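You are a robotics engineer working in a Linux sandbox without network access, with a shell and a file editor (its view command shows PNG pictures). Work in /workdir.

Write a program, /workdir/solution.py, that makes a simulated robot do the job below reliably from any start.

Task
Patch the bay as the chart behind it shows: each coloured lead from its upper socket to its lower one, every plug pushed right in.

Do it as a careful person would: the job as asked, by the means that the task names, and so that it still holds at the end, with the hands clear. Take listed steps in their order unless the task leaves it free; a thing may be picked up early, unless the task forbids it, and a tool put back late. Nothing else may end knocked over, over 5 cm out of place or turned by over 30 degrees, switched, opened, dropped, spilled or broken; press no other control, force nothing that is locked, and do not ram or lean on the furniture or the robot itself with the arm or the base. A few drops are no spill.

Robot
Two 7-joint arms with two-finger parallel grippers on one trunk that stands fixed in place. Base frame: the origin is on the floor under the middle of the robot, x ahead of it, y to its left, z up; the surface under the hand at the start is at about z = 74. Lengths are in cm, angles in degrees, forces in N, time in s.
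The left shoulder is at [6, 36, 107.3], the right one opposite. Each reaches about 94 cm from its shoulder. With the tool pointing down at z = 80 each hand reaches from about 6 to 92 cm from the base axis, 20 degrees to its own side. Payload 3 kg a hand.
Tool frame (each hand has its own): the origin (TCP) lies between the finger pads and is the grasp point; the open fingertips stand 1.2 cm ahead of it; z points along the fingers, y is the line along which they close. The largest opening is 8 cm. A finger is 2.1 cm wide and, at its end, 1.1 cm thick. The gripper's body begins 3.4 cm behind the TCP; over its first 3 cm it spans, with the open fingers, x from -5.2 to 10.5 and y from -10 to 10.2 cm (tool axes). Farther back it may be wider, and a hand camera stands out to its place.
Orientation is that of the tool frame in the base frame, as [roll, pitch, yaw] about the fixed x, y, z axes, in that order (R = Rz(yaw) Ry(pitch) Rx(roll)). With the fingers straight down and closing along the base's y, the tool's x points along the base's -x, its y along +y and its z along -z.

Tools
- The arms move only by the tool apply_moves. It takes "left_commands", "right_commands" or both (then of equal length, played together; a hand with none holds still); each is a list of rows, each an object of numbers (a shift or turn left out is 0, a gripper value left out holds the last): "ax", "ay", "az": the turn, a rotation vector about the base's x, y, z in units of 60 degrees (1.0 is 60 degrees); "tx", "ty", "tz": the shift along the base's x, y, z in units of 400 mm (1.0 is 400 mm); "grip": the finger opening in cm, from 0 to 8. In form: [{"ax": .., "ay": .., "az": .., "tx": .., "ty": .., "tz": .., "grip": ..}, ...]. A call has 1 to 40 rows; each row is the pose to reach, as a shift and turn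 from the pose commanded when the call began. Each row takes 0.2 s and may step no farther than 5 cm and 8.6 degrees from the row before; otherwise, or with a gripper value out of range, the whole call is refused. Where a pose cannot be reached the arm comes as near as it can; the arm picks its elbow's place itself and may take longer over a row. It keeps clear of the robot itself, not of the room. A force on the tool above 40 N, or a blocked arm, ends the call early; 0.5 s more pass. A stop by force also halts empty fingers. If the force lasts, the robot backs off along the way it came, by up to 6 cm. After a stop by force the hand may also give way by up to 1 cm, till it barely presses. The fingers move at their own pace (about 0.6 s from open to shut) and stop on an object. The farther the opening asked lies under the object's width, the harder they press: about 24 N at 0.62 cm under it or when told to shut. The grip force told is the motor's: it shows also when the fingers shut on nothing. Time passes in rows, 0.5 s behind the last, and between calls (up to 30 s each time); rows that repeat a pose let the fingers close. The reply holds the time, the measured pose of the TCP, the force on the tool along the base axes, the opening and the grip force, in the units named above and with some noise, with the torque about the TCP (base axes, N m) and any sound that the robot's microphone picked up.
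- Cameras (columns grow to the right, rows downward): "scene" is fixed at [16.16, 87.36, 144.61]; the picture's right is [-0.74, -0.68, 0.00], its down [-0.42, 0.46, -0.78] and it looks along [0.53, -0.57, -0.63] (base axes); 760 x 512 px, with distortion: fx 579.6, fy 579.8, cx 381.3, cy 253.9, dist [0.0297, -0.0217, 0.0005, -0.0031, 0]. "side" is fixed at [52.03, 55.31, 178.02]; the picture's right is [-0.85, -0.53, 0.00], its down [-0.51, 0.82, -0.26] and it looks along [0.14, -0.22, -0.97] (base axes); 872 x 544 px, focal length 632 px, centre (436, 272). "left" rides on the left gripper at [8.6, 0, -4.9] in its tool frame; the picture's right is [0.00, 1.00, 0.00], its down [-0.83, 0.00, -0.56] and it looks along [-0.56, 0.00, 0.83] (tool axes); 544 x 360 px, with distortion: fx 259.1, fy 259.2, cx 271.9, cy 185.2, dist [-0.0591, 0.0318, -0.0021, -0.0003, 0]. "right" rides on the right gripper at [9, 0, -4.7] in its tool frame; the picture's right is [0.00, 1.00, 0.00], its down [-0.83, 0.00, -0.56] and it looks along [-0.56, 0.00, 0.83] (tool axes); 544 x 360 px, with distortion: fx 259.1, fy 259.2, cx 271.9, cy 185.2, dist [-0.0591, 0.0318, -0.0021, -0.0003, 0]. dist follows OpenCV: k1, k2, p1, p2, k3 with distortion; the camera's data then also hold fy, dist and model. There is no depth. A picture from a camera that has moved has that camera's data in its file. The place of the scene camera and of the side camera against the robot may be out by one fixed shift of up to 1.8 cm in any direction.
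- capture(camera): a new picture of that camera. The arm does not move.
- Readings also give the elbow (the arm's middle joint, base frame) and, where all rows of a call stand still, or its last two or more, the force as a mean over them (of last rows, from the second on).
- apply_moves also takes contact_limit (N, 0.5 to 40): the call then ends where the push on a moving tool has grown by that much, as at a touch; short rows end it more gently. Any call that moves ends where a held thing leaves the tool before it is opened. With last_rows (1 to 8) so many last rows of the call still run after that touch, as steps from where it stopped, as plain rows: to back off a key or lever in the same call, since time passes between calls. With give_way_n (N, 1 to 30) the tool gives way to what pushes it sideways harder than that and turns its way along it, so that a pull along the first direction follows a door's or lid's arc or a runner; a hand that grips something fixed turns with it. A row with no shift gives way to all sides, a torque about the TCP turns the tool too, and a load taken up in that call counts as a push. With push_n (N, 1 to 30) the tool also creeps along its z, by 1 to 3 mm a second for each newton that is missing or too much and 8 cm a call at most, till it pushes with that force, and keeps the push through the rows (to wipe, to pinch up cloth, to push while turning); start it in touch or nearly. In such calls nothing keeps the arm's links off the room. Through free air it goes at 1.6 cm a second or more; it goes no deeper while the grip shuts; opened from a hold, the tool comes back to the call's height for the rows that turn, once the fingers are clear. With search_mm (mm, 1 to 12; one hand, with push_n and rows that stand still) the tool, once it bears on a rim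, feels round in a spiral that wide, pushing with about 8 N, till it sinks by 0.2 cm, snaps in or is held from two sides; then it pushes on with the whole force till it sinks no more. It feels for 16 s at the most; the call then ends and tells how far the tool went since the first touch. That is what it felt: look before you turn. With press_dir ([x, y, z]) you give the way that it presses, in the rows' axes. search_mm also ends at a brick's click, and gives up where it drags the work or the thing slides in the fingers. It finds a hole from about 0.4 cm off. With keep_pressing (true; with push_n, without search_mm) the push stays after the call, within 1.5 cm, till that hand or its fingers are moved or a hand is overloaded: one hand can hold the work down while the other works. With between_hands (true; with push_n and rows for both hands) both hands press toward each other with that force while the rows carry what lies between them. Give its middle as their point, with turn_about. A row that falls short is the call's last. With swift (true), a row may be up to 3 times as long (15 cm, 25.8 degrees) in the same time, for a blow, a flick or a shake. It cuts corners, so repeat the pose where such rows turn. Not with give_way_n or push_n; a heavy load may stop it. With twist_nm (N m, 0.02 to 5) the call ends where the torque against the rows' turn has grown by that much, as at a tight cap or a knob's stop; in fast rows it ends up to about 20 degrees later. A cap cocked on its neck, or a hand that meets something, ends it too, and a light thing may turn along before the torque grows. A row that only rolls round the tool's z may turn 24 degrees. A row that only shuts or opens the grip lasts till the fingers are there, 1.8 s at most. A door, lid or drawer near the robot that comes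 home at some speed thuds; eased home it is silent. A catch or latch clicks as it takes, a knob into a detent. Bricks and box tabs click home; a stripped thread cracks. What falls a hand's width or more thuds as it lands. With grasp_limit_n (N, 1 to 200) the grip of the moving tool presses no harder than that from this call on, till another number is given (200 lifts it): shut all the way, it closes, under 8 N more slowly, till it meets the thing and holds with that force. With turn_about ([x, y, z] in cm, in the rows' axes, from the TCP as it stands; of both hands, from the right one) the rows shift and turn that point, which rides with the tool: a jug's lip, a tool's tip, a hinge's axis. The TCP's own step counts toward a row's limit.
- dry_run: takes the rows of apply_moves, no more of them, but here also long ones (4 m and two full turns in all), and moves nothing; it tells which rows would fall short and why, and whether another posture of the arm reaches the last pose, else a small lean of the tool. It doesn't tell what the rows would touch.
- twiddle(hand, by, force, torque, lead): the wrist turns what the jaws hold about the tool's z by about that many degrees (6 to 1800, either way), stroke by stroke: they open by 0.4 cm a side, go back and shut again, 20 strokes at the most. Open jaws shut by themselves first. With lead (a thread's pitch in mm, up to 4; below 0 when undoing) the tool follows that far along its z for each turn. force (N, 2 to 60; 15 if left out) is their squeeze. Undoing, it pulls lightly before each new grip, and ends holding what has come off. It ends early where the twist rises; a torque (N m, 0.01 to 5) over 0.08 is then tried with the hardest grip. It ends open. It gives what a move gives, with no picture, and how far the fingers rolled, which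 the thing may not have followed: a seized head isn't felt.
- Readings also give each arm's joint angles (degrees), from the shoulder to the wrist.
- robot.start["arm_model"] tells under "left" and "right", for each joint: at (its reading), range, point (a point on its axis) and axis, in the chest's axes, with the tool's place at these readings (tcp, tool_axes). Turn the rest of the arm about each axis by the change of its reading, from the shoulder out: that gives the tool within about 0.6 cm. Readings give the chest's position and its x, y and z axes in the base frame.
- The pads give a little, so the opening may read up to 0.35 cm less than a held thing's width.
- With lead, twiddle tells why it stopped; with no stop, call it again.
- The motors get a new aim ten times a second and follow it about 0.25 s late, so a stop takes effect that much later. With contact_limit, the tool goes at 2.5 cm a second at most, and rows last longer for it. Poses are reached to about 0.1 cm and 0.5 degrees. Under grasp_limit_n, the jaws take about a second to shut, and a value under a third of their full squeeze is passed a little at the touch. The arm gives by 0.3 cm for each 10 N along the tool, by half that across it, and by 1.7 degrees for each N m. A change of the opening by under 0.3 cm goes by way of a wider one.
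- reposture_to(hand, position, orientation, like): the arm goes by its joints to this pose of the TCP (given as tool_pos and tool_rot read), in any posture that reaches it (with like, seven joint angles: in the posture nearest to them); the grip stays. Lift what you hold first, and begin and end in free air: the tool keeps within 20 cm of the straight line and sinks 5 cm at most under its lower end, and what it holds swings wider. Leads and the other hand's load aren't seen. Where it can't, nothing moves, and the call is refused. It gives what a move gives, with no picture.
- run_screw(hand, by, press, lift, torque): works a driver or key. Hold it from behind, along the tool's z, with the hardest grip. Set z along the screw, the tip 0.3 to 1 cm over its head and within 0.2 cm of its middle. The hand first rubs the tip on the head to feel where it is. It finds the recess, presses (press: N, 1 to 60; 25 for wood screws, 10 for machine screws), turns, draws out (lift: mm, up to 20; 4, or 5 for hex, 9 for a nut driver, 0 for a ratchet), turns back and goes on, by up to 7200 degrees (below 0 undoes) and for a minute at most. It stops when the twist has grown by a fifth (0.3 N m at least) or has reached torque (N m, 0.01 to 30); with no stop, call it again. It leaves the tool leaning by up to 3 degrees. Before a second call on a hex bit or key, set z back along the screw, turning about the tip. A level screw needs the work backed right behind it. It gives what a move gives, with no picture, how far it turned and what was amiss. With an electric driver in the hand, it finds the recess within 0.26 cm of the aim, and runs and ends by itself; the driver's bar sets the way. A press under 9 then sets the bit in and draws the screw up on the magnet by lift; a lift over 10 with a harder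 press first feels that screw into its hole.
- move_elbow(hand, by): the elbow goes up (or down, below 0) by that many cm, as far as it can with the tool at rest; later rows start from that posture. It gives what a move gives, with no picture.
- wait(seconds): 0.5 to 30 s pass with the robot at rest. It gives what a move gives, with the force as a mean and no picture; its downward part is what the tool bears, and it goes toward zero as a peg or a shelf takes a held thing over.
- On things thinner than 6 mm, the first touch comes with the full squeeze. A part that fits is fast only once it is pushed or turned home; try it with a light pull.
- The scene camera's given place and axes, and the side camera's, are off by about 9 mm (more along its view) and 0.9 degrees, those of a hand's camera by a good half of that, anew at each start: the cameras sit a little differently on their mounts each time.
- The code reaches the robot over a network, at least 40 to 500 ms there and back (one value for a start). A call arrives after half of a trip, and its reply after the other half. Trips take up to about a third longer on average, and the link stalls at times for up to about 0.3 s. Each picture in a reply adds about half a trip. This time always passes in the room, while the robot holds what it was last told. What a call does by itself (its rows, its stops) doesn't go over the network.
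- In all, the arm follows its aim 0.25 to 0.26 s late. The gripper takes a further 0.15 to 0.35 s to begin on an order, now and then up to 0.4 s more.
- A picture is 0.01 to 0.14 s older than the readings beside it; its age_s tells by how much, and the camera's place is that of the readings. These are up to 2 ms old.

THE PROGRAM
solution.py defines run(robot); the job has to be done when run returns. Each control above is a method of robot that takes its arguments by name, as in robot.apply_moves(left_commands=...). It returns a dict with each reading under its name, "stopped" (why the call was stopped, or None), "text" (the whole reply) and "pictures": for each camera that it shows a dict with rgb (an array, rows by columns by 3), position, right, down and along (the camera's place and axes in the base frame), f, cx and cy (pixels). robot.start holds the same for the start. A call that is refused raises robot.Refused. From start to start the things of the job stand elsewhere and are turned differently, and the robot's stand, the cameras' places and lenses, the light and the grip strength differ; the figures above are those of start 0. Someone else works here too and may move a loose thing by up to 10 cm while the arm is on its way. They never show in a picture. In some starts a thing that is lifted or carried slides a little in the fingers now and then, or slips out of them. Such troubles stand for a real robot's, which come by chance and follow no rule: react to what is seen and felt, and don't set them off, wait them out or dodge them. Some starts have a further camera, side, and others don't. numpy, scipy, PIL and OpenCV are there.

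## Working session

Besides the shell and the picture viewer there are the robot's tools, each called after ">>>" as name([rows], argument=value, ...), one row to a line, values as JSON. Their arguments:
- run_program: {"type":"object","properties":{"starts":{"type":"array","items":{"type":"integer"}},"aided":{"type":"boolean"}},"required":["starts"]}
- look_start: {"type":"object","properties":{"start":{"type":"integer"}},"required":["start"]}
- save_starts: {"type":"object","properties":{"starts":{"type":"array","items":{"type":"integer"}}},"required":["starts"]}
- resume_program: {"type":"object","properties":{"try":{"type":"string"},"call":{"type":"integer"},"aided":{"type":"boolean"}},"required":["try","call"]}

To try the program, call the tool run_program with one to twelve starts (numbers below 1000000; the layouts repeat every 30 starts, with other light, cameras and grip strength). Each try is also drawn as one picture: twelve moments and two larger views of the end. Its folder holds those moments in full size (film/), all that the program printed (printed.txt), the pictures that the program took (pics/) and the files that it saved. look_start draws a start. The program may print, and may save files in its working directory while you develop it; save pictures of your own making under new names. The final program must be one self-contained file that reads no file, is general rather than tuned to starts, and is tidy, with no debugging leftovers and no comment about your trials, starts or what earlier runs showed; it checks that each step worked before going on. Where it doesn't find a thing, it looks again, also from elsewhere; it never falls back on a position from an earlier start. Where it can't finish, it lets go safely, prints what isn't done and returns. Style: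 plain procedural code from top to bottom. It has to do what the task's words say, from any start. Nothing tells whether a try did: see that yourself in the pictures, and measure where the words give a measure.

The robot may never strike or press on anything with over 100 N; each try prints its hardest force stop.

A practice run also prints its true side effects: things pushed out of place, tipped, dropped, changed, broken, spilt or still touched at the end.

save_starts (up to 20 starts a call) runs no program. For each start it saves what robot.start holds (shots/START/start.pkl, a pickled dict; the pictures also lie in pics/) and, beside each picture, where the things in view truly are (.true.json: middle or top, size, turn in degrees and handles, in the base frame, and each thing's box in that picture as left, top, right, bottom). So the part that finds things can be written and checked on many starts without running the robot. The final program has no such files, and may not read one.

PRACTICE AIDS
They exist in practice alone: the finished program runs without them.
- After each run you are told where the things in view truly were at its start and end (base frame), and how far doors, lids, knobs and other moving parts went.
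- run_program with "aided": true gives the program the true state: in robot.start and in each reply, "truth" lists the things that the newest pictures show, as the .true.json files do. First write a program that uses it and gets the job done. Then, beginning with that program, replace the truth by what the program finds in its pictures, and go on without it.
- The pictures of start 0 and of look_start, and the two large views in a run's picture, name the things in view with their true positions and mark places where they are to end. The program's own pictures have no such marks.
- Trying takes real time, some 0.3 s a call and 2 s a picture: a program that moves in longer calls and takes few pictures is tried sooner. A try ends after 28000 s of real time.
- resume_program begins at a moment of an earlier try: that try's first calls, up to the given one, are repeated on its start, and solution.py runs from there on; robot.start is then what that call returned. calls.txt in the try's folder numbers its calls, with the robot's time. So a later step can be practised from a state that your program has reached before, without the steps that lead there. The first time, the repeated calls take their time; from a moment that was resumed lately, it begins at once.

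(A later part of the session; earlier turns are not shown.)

View /workdir/tmp/v.png

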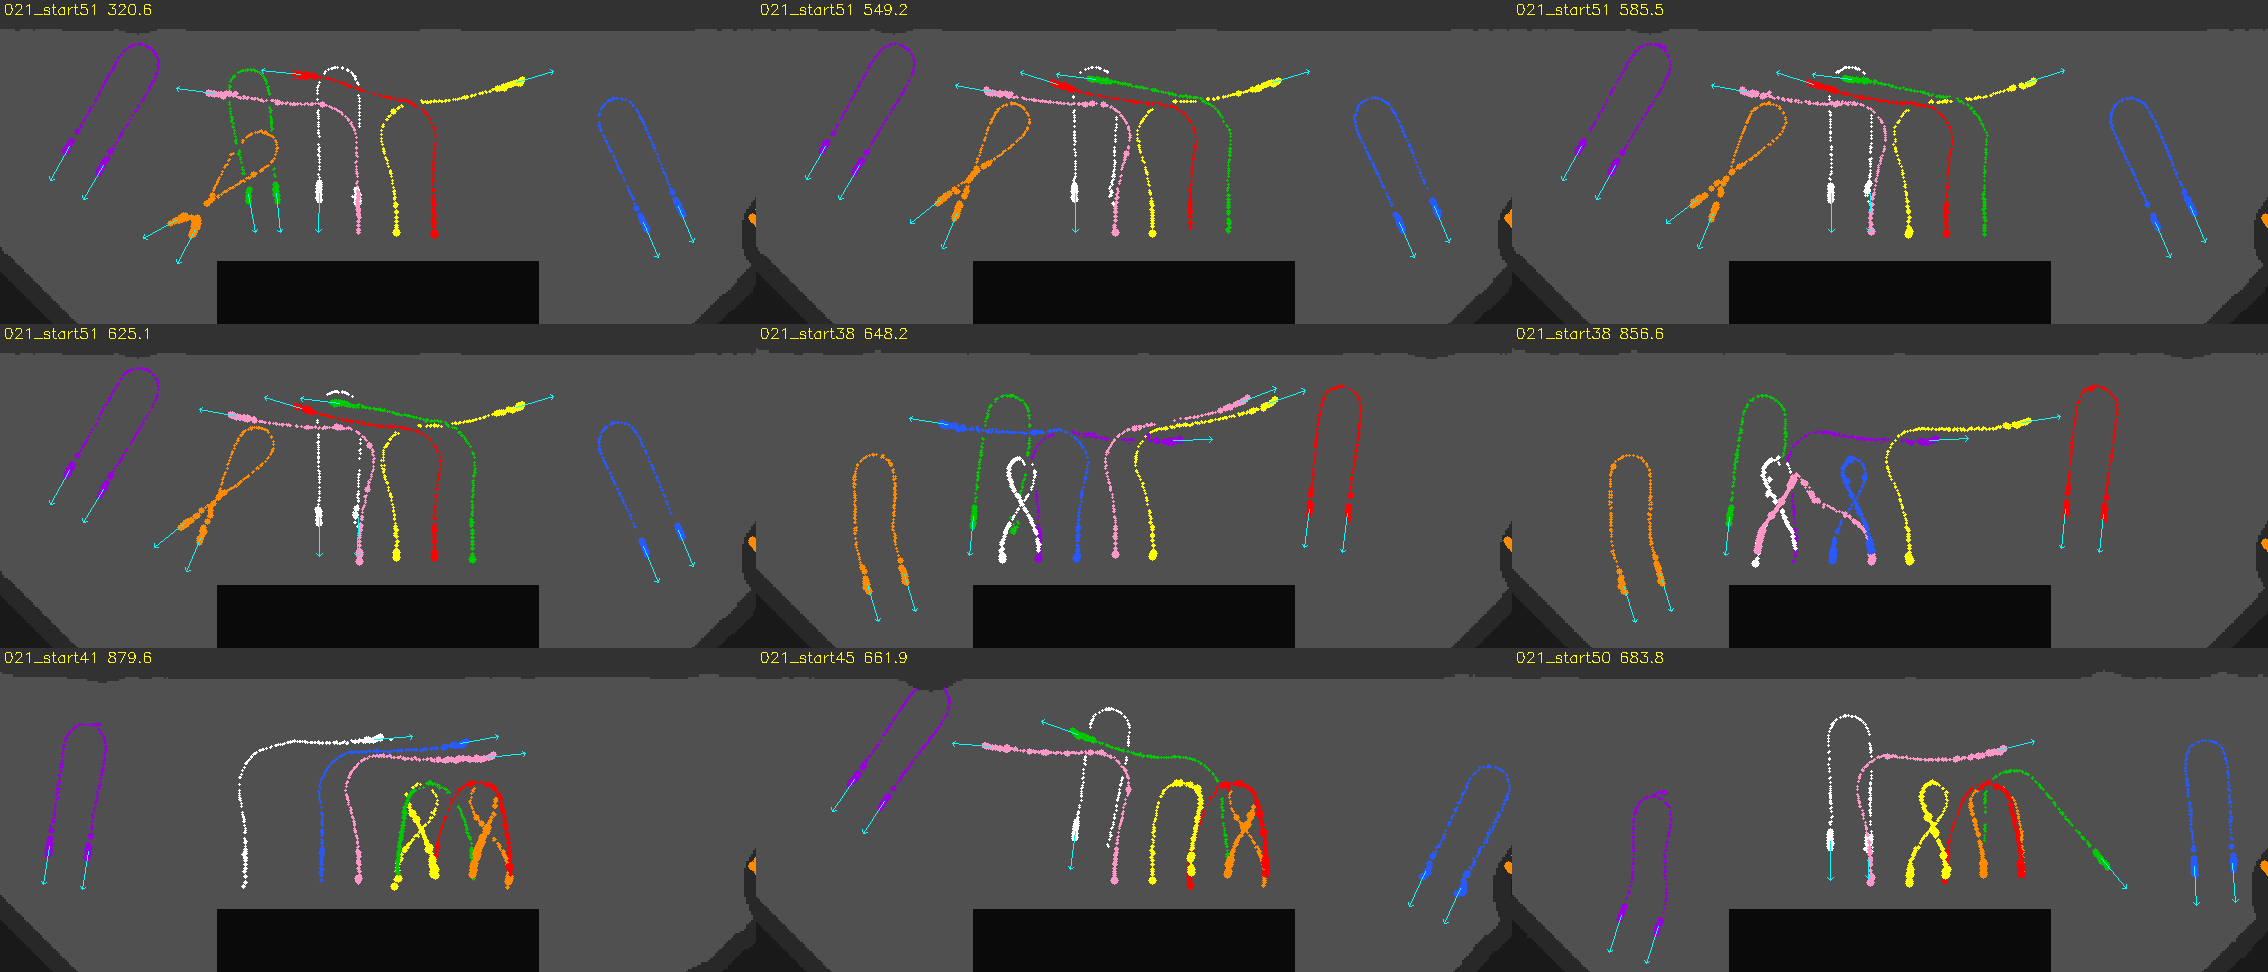

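```bash
cd /workdir; sed -n 1,420p tmp/src.py
```

```text
"""Patch the bay as its chart shows, with the left hand and its camera.

Lengths are in cm and angles in degrees. Once the bay is found, places are given in its frame:
the origin is on the table under the middle of its face, x points into it, y left and z up.
A hand pose is (x, y, z, yaw, tilt); with a positive tilt the fingers lean forward.
A plug pose is (x, y, z, yaw, pitch), taken at the middle of the barrel.
"""
import functools
import itertools
import pickle, sys  #DBG
from types import SimpleNamespace

import cv2
import numpy as np
from scipy import ndimage
from scipy.optimize import least_squares, linear_sum_assignment
from scipy.sparse.csgraph import connected_components, dijkstra
from scipy.spatial.distance import cdist
from scipy.spatial.transform import Rotation

# The bay: sockets 0 to 7 are the lower row from left to right, 8 to 15 the upper row.
COLUMNS, SPACING, BAY_HALF_WIDTH, BAY_HEIGHT = 8, 4.2, 17.8, 10
SOCKETS = np.array([(0, (3.5 - column) * SPACING, z) for z in (2.8, 7.0) for column in range(COLUMNS)])

# A plug: the pin, the barrel that is held, and the thinner relief where the cable leaves.
PIN, BARREL, RELIEF, RADIUS = 3.0, 2.6, 1.0, 0.7
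TIP = BARREL / 2 + PIN
LEAD = 32.5  # from the middle of one barrel to that of the other

# The hand: its camera in the tool frame, and the TCP's x where the fingertips have a plug home.
CAMERA = np.array([8.6, 0, -4.9])
PUSH_TILT, HOME = 27, -4.02

# Camera places and tilts that cover the table, and the grid on which it is mapped.
STATIONS = [((-25, 28, 32), -6), ((-20, 14, 32), -14), ((-25, 0, 32), -6), ((-20, -14, 32), -14),
            ((-25, -28, 32), -6)]
CELL, MAP_CORNER, MAP_SHAPE = 0.25, np.array([-50, -70]), (300, 560)

UP = np.array([0, 0, 1.0])
rng = np.random.default_rng(0)
np.set_printoptions(precision=2, suppress=True, linewidth=200)  #DBG
def LOG(*a):  #DBG
    with open('log.txt', 'a') as f: print(*a, file=f)  #DBG
def TRUTH(job, r):  #DBG
    with open('truth.pkl', 'ab') as f: pickle.dump(dict(clock=job.reply['clock'], who=sys._getframe(2).f_code.co_name, line=sys._getframe(2).f_lineno, truth=r.get('truth'), bay=job.bay, mount=job.mount, pose=job.pose, hold=getattr(job, 'hold', None), lean=getattr(job, 'lean', None), position=r['pictures']['left']['position']), f)  #DBG
def SAVE(job, name):  #DBG
    pickle.dump({k: v for k, v in vars(job).items() if k not in ('robot', 'reply', 'views', 'maps')}, open(name + '.pkl', 'wb'))  #DBG


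# ---------------------------------------------------------------- geometry

def wrap(angle):
    return (angle + 180) % 360 - 180


def direction(yaw, pitch=0):
    yaw, pitch = np.broadcast_arrays(np.radians(yaw), np.radians(pitch))
    return np.stack([np.cos(yaw) * np.cos(pitch), np.sin(yaw) * np.cos(pitch), np.sin(pitch)], -1)


def about_z(yaw):
    return Rotation.from_euler('z', yaw, degrees=True)


def turn_of(pose):
    return Rotation.from_euler('ZY', [pose[3], 180 - pose[4]], degrees=True)


def hand_pose(position, yaw, tilt):
    """A hand pose with its yaw put into the range that the wrist can turn through."""
    return np.r_[position, wrap(yaw + 35) - 35, tilt]


def shifted(pose, shift):
    return pose + np.r_[shift, 0, 0]


def disc(diameter):
    size = int(diameter) | 1
    return cv2.getStructuringElement(cv2.MORPH_ELLIPSE, (size, size))


# ---------------------------------------------------------------- moving

def take_reading(job, reply):
    to_bay = about_z(-job.bay[3])
    job.reply = reply
    job.turn = to_bay * Rotation.from_euler('xyz', reply['left_tool_rot'], degrees=True)
    yaw, _, pitch = job.turn.as_euler('ZXY', degrees=True)
    position = to_bay.apply(reply['left_tool_pos'] - job.bay[:3])
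    job.pose = np.r_[position, job.pose[3] + wrap(yaw - job.pose[3]), wrap(180 - pitch)]


def row(job, shift=(0, 0, 0), turn=(0, 0, 0), **grip):
    shift, turn = about_z(job.bay[3]).apply(np.array([shift, turn], float))
    return dict(zip(('tx', 'ty', 'tz', 'ax', 'ay', 'az'), np.r_[shift / 40, turn / 60].tolist()), **grip)


def play(job, rows, **options):
    take_reading(job, job.robot.apply_moves(left_commands=rows, **options))
    r = job.reply; LOG(' ', r['clock'], sys._getframe(1).f_code.co_name, sys._getframe(2).f_code.co_name, job.pose, r['left_wrist_force'], r['left_opening'], r['left_grip_force'], options or '', r['stopped'] or '', r.get('heard', ''))  #DBG
    return not job.reply['stopped']


def move(job, *poses, step=3.5, grip=None, **options):
    """Move in straight lines through the poses; true if the last one was reached."""
    path, last = [], job.pose
    for pose in poses:
        count = max(np.linalg.norm(pose[:3] - last[:3]) / step, np.linalg.norm(pose[3:] - last[3:]) / 7)
        path += list(np.linspace(last, pose, int(count) + 2)[1:])
        last = pose
    fingers = {} if grip is None else {'grip': grip}
    for first in range(0, len(path), 24):
        part = path[first:first + 24]
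        rows = [row(job, pose[:3] - job.pose[:3], (turn_of(pose) * job.turn.inv()).as_rotvec(degrees=True), **fingers)
                for pose in part]
        if not play(job, rows, **options):
            return False
        if np.linalg.norm(job.pose[:3] - part[-1][:3]) > 0.8 or np.linalg.norm(job.pose[3:] - part[-1][3:]) > 1.5:
            LOG('  short of', part[-1])  #DBG
            return False
    return True


def feel(job, *poses, limit=6, step=0.4):
    """Move slowly, and stop at a touch."""
    return move(job, *poses, step=step, contact_limit=limit)


def carry(job, *poses):
    """Move with a lead in the hand, and stop if it catches: a hard pull would shift the bay."""
    return feel(job, *poses, limit=5, step=1.5)


def set_grip(job, opening):
    play(job, [row(job, grip=opening)])
    return job.reply['left_opening']


def withdraw(job):
    """Take the empty hand straight up out of the leads, and then back from the bay."""
    low = job.pose
    if low[2] < 20:
        high = np.r_[min(low[0], -9), np.clip(low[1], -30, 30), 22, low[3:]]
        move(job, np.r_[low[:2], max(low[2], 12), low[3:]], high, step=2.5)


# ---------------------------------------------------------------- pictures

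def capture(job):
    r = job.robot.capture(camera='left'); TRUTH(job, r); return r['pictures']['left']  #DBG
    return job.robot.capture(camera='left')['pictures']['left']


def camera_at(eye, yaw, tilt):
    pose = hand_pose(eye, yaw, tilt)
    return shifted(pose, -turn_of(pose).apply(CAMERA))


def look(job, eye, yaw, tilt):
    pose = camera_at(eye, yaw, tilt)
    move(job, pose, pose, grip=8)
    return capture(job)


def placed(view, bay, mount):
    """The view in the bay's frame, corrected for how the camera sits on its mount."""
    axes = np.column_stack([view['right'], view['down'], view['along']])
    to_bay = about_z(-bay[3]).as_matrix()
    right, down, along = (to_bay @ axes @ Rotation.from_rotvec(mount[3:], degrees=True).as_matrix()).T
    position = to_bay @ (view['position'] + axes @ mount[:3] - bay[:3])
    return dict(view, position=position, right=right, down=down, along=along)


def project(view, points):
    offset = points - view['position']
    depth = np.maximum(offset @ view['along'], 1e-3)
    x, y = offset @ view['right'] / depth, offset @ view['down'] / depth
    k1, k2, p1, p2, k3 = view['dist']
    r = np.minimum(x * x + y * y, 2.5)
    gain = 1 + r * (k1 + r * (k2 + r * k3))
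    return np.stack([view['cx'] + view['f'] * (x * gain + 2 * p1 * x * y + p2 * (r + 2 * x * x)),
                     view['cy'] + view['fy'] * (y * gain + p1 * (r + 2 * y * y) + 2 * p2 * x * y)], -1)


def rays(view, pixels):
    lens = np.array([[view['f'], 0, view['cx']], [0, view['fy'], view['cy']], [0, 0, 1.0]])
    flat = cv2.undistortPoints(np.array(pixels, float)[:, None], lens, np.array(view['dist'], float))[:, 0]
    return flat[:, :1] * view['right'] + flat[:, 1:] * view['down'] + view['along']


def in_sight(view, pixels, margin=3):
    """Which pixels lie in the picture and are not hidden by the open fingers."""
    height, width = view['rgb'].shape[:2]
    u, v = pixels[..., 0], pixels[..., 1]
    fingers = (v > view['cy'] + 0.27 * view['f'] - margin) & (abs(u - view['cx']) > 0.3 * view['f'] - margin)
    return (u > margin) & (u < width - margin) & (v > margin) & (v < height - margin) & ~fingers


def sample(image, pixels):
    return cv2.remap(image, pixels.astype(np.float32), None, cv2.INTER_LINEAR)


def match(image, template):
    """The correlation with the template about each pixel; the grain keeps blank areas near zero."""
    grainy = (image + rng.normal(size=image.shape)).astype(np.float32)
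    return np.pad(cv2.matchTemplate(grainy, template.astype(np.float32), cv2.TM_CCOEFF_NORMED), len(template) // 2)


def peaks(image, size, least):
    return np.nonzero((image == ndimage.maximum_filter(image, size)) & (image > least))


# ---------------------------------------------------------------- the bay, the chart and the room

def nut_map(view, half_width, low, high, cell, scales=(1,)):
    """Flatten the view on the plane of the bay's face; tell how much each place looks like a socket."""
    y, z = np.meshgrid(np.arange(-half_width, half_width, cell), np.arange(low, high, cell))
    places = np.stack([0 * y, y, z], -1)
    flat = sample(view['rgb'].min(2).astype(np.float32), project(view, places))
    scores = []
    for scale in scales:
        half = int(1.15 * scale / cell)
        u, v = abs(np.mgrid[-half:half + 1, -half:half + 1]) * cell / scale
        inside = np.minimum(0.76 - np.maximum(u, u / 2 + 0.866 * v), np.hypot(u, v) - 0.38)
        scores.append(match(flat, np.clip(0.5 + inside / 0.2, 0, 1)))
    return np.max(scores, 0), places


def rough_bay(picture):
    """The bay's place and yaw from one picture, by laying its pattern over what looks like sockets."""
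    guess = np.r_[picture['position'] + (28, 0, -26), 0]
    view = placed(picture, guess, np.zeros(6))
    scores, places = nut_map(view, 35, -8, 18, 0.1, (0.75, 0.87, 1, 1.15, 1.33))
    nuts = places[peaks(scores, 11, 0.55)]
    marks = np.ones(view['rgb'].shape[:2], np.uint8)
    for pixel in project(view, nuts).round().astype(int).tolist():
        cv2.circle(marks, pixel, 0, 0)
    closeness = np.exp(-(cv2.distanceTransform(marks, cv2.DIST_L2, 3) / 3) ** 2)
    most, bay = 10, None
    for nut, yaw in itertools.product(nuts, range(-30, 31, 2)):
        pattern = about_z(yaw).apply(SOCKETS)
        origins = view['position'] + np.arange(0.7, 1.4, 0.01)[:, None] * (nut - view['position']) - pattern[11]
        hits = sample(closeness, project(view, origins[:, None] + pattern)).sum(1)
        if hits.max() > most:
            most, bay = hits.max(), guess + np.r_[origins[hits.argmax()], yaw]
    return bay


def open_sockets(view, reach):
    """The pixel of each empty socket that shows within reach of where it is expected."""
    cell, found = 0.05, {}
    scores, places = nut_map(view, BAY_HALF_WIDTH + 2, -1, 11, cell)
    for socket, place in enumerate(SOCKETS):
        near = np.where(np.linalg.norm(places - place, axis=-1) < reach, scores, -1)
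        i, j = np.unravel_index(near.argmax(), near.shape)
        if scores[i, j] > 0.75 and scores[i, j] == scores[i - 1:i + 2, j - 1:j + 2].max():
            fine = [(a - c) / (a - 2 * b + c) / 2 for a, b, c in (scores[i, j - 1:j + 2], scores[i - 1:i + 2, j])]
            found[socket] = project(view, places[i, j] + cell * np.r_[0, fine])
    return found


def calibrate(job, pictures):
    """Fit the bay's place and the camera's mount to the sockets seen; true if they agree."""
    def errors(x, sightings):
        misses = [project(placed(picture, x[:4], x[4:]), SOCKETS[list(seen)]) - list(seen.values())
                  for picture, seen in zip(pictures, sightings) if seen]
        return np.concatenate([miss.ravel() / 0.2 for miss in misses] + [x[4:] / 0.5])

    x = np.r_[job.bay, job.mount]
    for reach in (1.9, 1.9, 0.6):
        sightings = [open_sockets(placed(picture, x[:4], x[4:]), reach) for picture in pictures]
        fit = least_squares(errors, x, loss='soft_l1', args=(sightings,))
        x = fit.x
    LOG('cal', x, [len(s) for s in sightings], np.median(abs(fit.fun)))  #DBG
    if sum(len(seen) >= 8 for seen in sightings) < 4 or np.median(abs(fit.fun)) > 2:
        return False
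    job.bay, job.mount = x[:4], x[4:]
    take_reading(job, job.reply)
    return True


def find_bay(job):
    for aside, height in ((0, 100), (-12, 104), (12, 104), (0, 96)):
        job.bay = np.zeros(4)
        take_reading(job, job.reply)
        pictures = [look(job, job.shoulder + (48, aside, 0) + height * UP, 0, 15)]
        bay = rough_bay(pictures[0])
        if bay is None:
            continue
        job.bay = bay
        take_reading(job, job.reply)
        for eye, yaw, tilt in (((-20, 0, 14), 0, 32), ((-17, 14, 18), -38, 10), ((-17, -14, 18), 38, 10),
                               ((-15, 0, 22), 0, -10)):
            pictures.append(look(job, eye, yaw, tilt))
        if calibrate(job, pictures):
            return True
    return False


def chart_in(view):
    """For each upper column of the chart its lower column and its colour, or None."""
    bright = cv2.GaussianBlur(view['rgb'].max(2).astype(np.float32), (0, 0), 0.8)
    scores = []
    for radius in (4.5, 5.5, 7, 8.5, 10):
        half = int(1.5 * radius)
        scores.append(match(bright, np.clip(radius + 0.5 - np.hypot(*np.mgrid[-half:half + 1, -half:half + 1]), 0, 1)))
    scores = np.max(scores, 0)
    i, j = peaks(scores, 9, 0.7)
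    if len(i) < 2 * COLUMNS:
        return None
    sight = rays(view, np.c_[j, i])
    dots = sight[:, 1:] / sight[:, :1]
    colours = cv2.blur(view['rgb'].astype(np.float32), (5, 5))[i, j]
    rows = []
    for left, right in itertools.permutations(dots, 2):
        width, rise = left - right
        if width > max(0.2, 3 * abs(rise)):
            off = cdist(np.linspace(left, right, COLUMNS), dots)
            if off.min(1).max() < 0.04 * width:
                rows.append(off.argmin(1))
    rows.sort(key=lambda dot: -scores[i[dot], j[dot]].sum())
    for pair in itertools.combinations(rows, 2):
        lower, upper = sorted(pair, key=lambda dot: dots[dot, 1].mean())
        unlike = cdist(np.log(colours[upper] + 20), np.log(colours[lower] + 20))
        columns = linear_sum_assignment(unlike)[1]
        if not set(lower) & set(upper) and (unlike.argmin(1) == columns).all() and unlike.min(1).max() < 0.6:
            return columns, (colours[upper] + colours[lower[columns]]) / 2
    return None


def read_chart(job):
    """Lead n is the one for upper column n; job.lower holds its lower socket."""
    for eye, tilt in (((-17, 0, 23), 48), ((-21, 0, 27), 42), ((-14, 3, 22), 52), ((-19, -5, 25), 46)):
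        chart = chart_in(placed(look(job, eye, 0, tilt), job.bay, job.mount))
        if chart:
            job.lower, colours = chart[0].tolist(), chart[1]
            palest = colours[np.argmin(colours.max(1) / colours.min(1))]
            if palest.max() < 1.3 * palest.min():
                colours = colours / palest * palest.mean()
            job.palette = cv2.cvtColor(colours[None], cv2.COLOR_RGB2HSV)[0]
            return True
    return False


def bay_top(view, margin, cell, yaw):
    """The lettering along the front of the bay's top, as seen from above in axes turned by yaw."""
    x, y = np.mgrid[-2 - margin:3 + margin:cell, -10.5 - margin:10.5 + margin:cell]
    places = np.dstack([x, y, 0 * x + BAY_HEIGHT]) @ about_z(yaw).as_matrix().T
    return sample(view['rgb'].min(2).astype(np.float32), project(view, places))


def follow_bay(job, picture):
    """The bay stands loose on the table; find how far it has slid since it was first looked over."""
    job.first_view = job.first_view or placed(picture, job.bay, job.mount)
    bay = job.bay
    for margin, cell, turn in ((10.5, 0.15, 1.5), (0.6, 0.04, 0.15)):
        view, template = placed(picture, bay, job.mount), bay_top(job.first_view, 0, cell, 0)
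        yaws = turn * np.arange(-8, 9)
        scores = np.array([cv2.matchTemplate(bay_top(view, margin, cell, yaw), template, cv2.TM_CCOEFF_NORMED)
                           for yaw in yaws])
        k, i, j = np.unravel_index(scores.argmax(), scores.shape)
        bay = bay + np.r_[about_z(bay[3] + yaws[k]).apply([i * cell - margin, j * cell - margin, 0]), yaws[k]]
    slid = np.linalg.norm((bay - job.bay) * (1, 1, 1, np.radians(BAY_HALF_WIDTH)))
    LOG('   bay', bay - job.bay, round(float(scores.max()), 2))  #DBG
    if scores.max() > 0.7 and slid > 0.13:
        job.bay = bay
        take_reading(job, job.reply)


def beside_bay(points):
    return np.maximum(-points[..., 0], abs(points[..., 1]) - BAY_HALF_WIDTH)


def map_places():
    cells = np.stack(np.indices(MAP_SHAPE), -1)
    return np.dstack([MAP_CORNER + CELL * cells, np.zeros(MAP_SHAPE)])


def map_room(job):
    """Find the table by its tint. All that stands behind its front edge is to be kept clear of."""
    places = map_places()
    x, y = places[..., 0], places[..., 1]
    lit = np.zeros(places.shape, np.float32)
    for view in job.views:
        pixels = project(view, places)
        colour = sample(cv2.medianBlur(view['rgb'], 21), pixels) * in_sight(view, pixels)[..., None]
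        lit = np.where(colour.sum(2, keepdims=True) > lit.sum(2, keepdims=True), colour, lit)
    tint = np.log(lit + 5) - np.log(lit + 5).mean(2, keepdims=True)
    apron = (x > -20) & (x < 0) & (abs(y) < BAY_HALF_WIDTH + 3)
    alike = (np.linalg.norm(tint - np.median(tint[apron], 0), axis=2) < 0.06) & lit.any(2)
    parts = ndimage.label(cv2.morphologyEx((alike | apron).astype(np.uint8), cv2.MORPH_OPEN, disc(2 / CELL)))[0]
    table = (parts == np.median(parts[apron])).astype(np.uint8)
    table = ndimage.binary_fill_holes(cv2.morphologyEx(table, cv2.MORPH_CLOSE, disc(7 / CELL)))
    job.front = np.percentile(x[table], 1)
    walls = ~table & (x > job.front + 4) & ((beside_bay(places) > 3) | (x > 9))
    job.table, job.mapped_from = table, job.bay
    job.blocked = cv2.dilate(walls.astype(np.uint8), disc(4 / CELL)).astype(bool)


def to_map(job, points):
    """The points in the frame that the bay had when the room was mapped."""
    in_room = points @ about_z(-job.bay[3]).as_matrix() + job.bay[:3]
    return (in_room - job.mapped_from[:3]) @ about_z(job.mapped_from[3]).as_matrix()


def on_map(job, grid, points):
    cells = ((to_map(job, points)[..., :2] - MAP_CORNER) / CELL).round().astype(int)
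    cells = np.clip(cells, 0, np.array(MAP_SHAPE) - 1)
    return grid[cells[..., 0], cells[..., 1]]


def front_edge(job, y):
    return job.front - to_map(job, np.array([0, y, 0]))[0]


# ---------------------------------------------------------------- the leads

def hue_and_saturation(rgb):
    """The colours with the local tint of the light taken out; overexposed pixels keep their own hue."""
```

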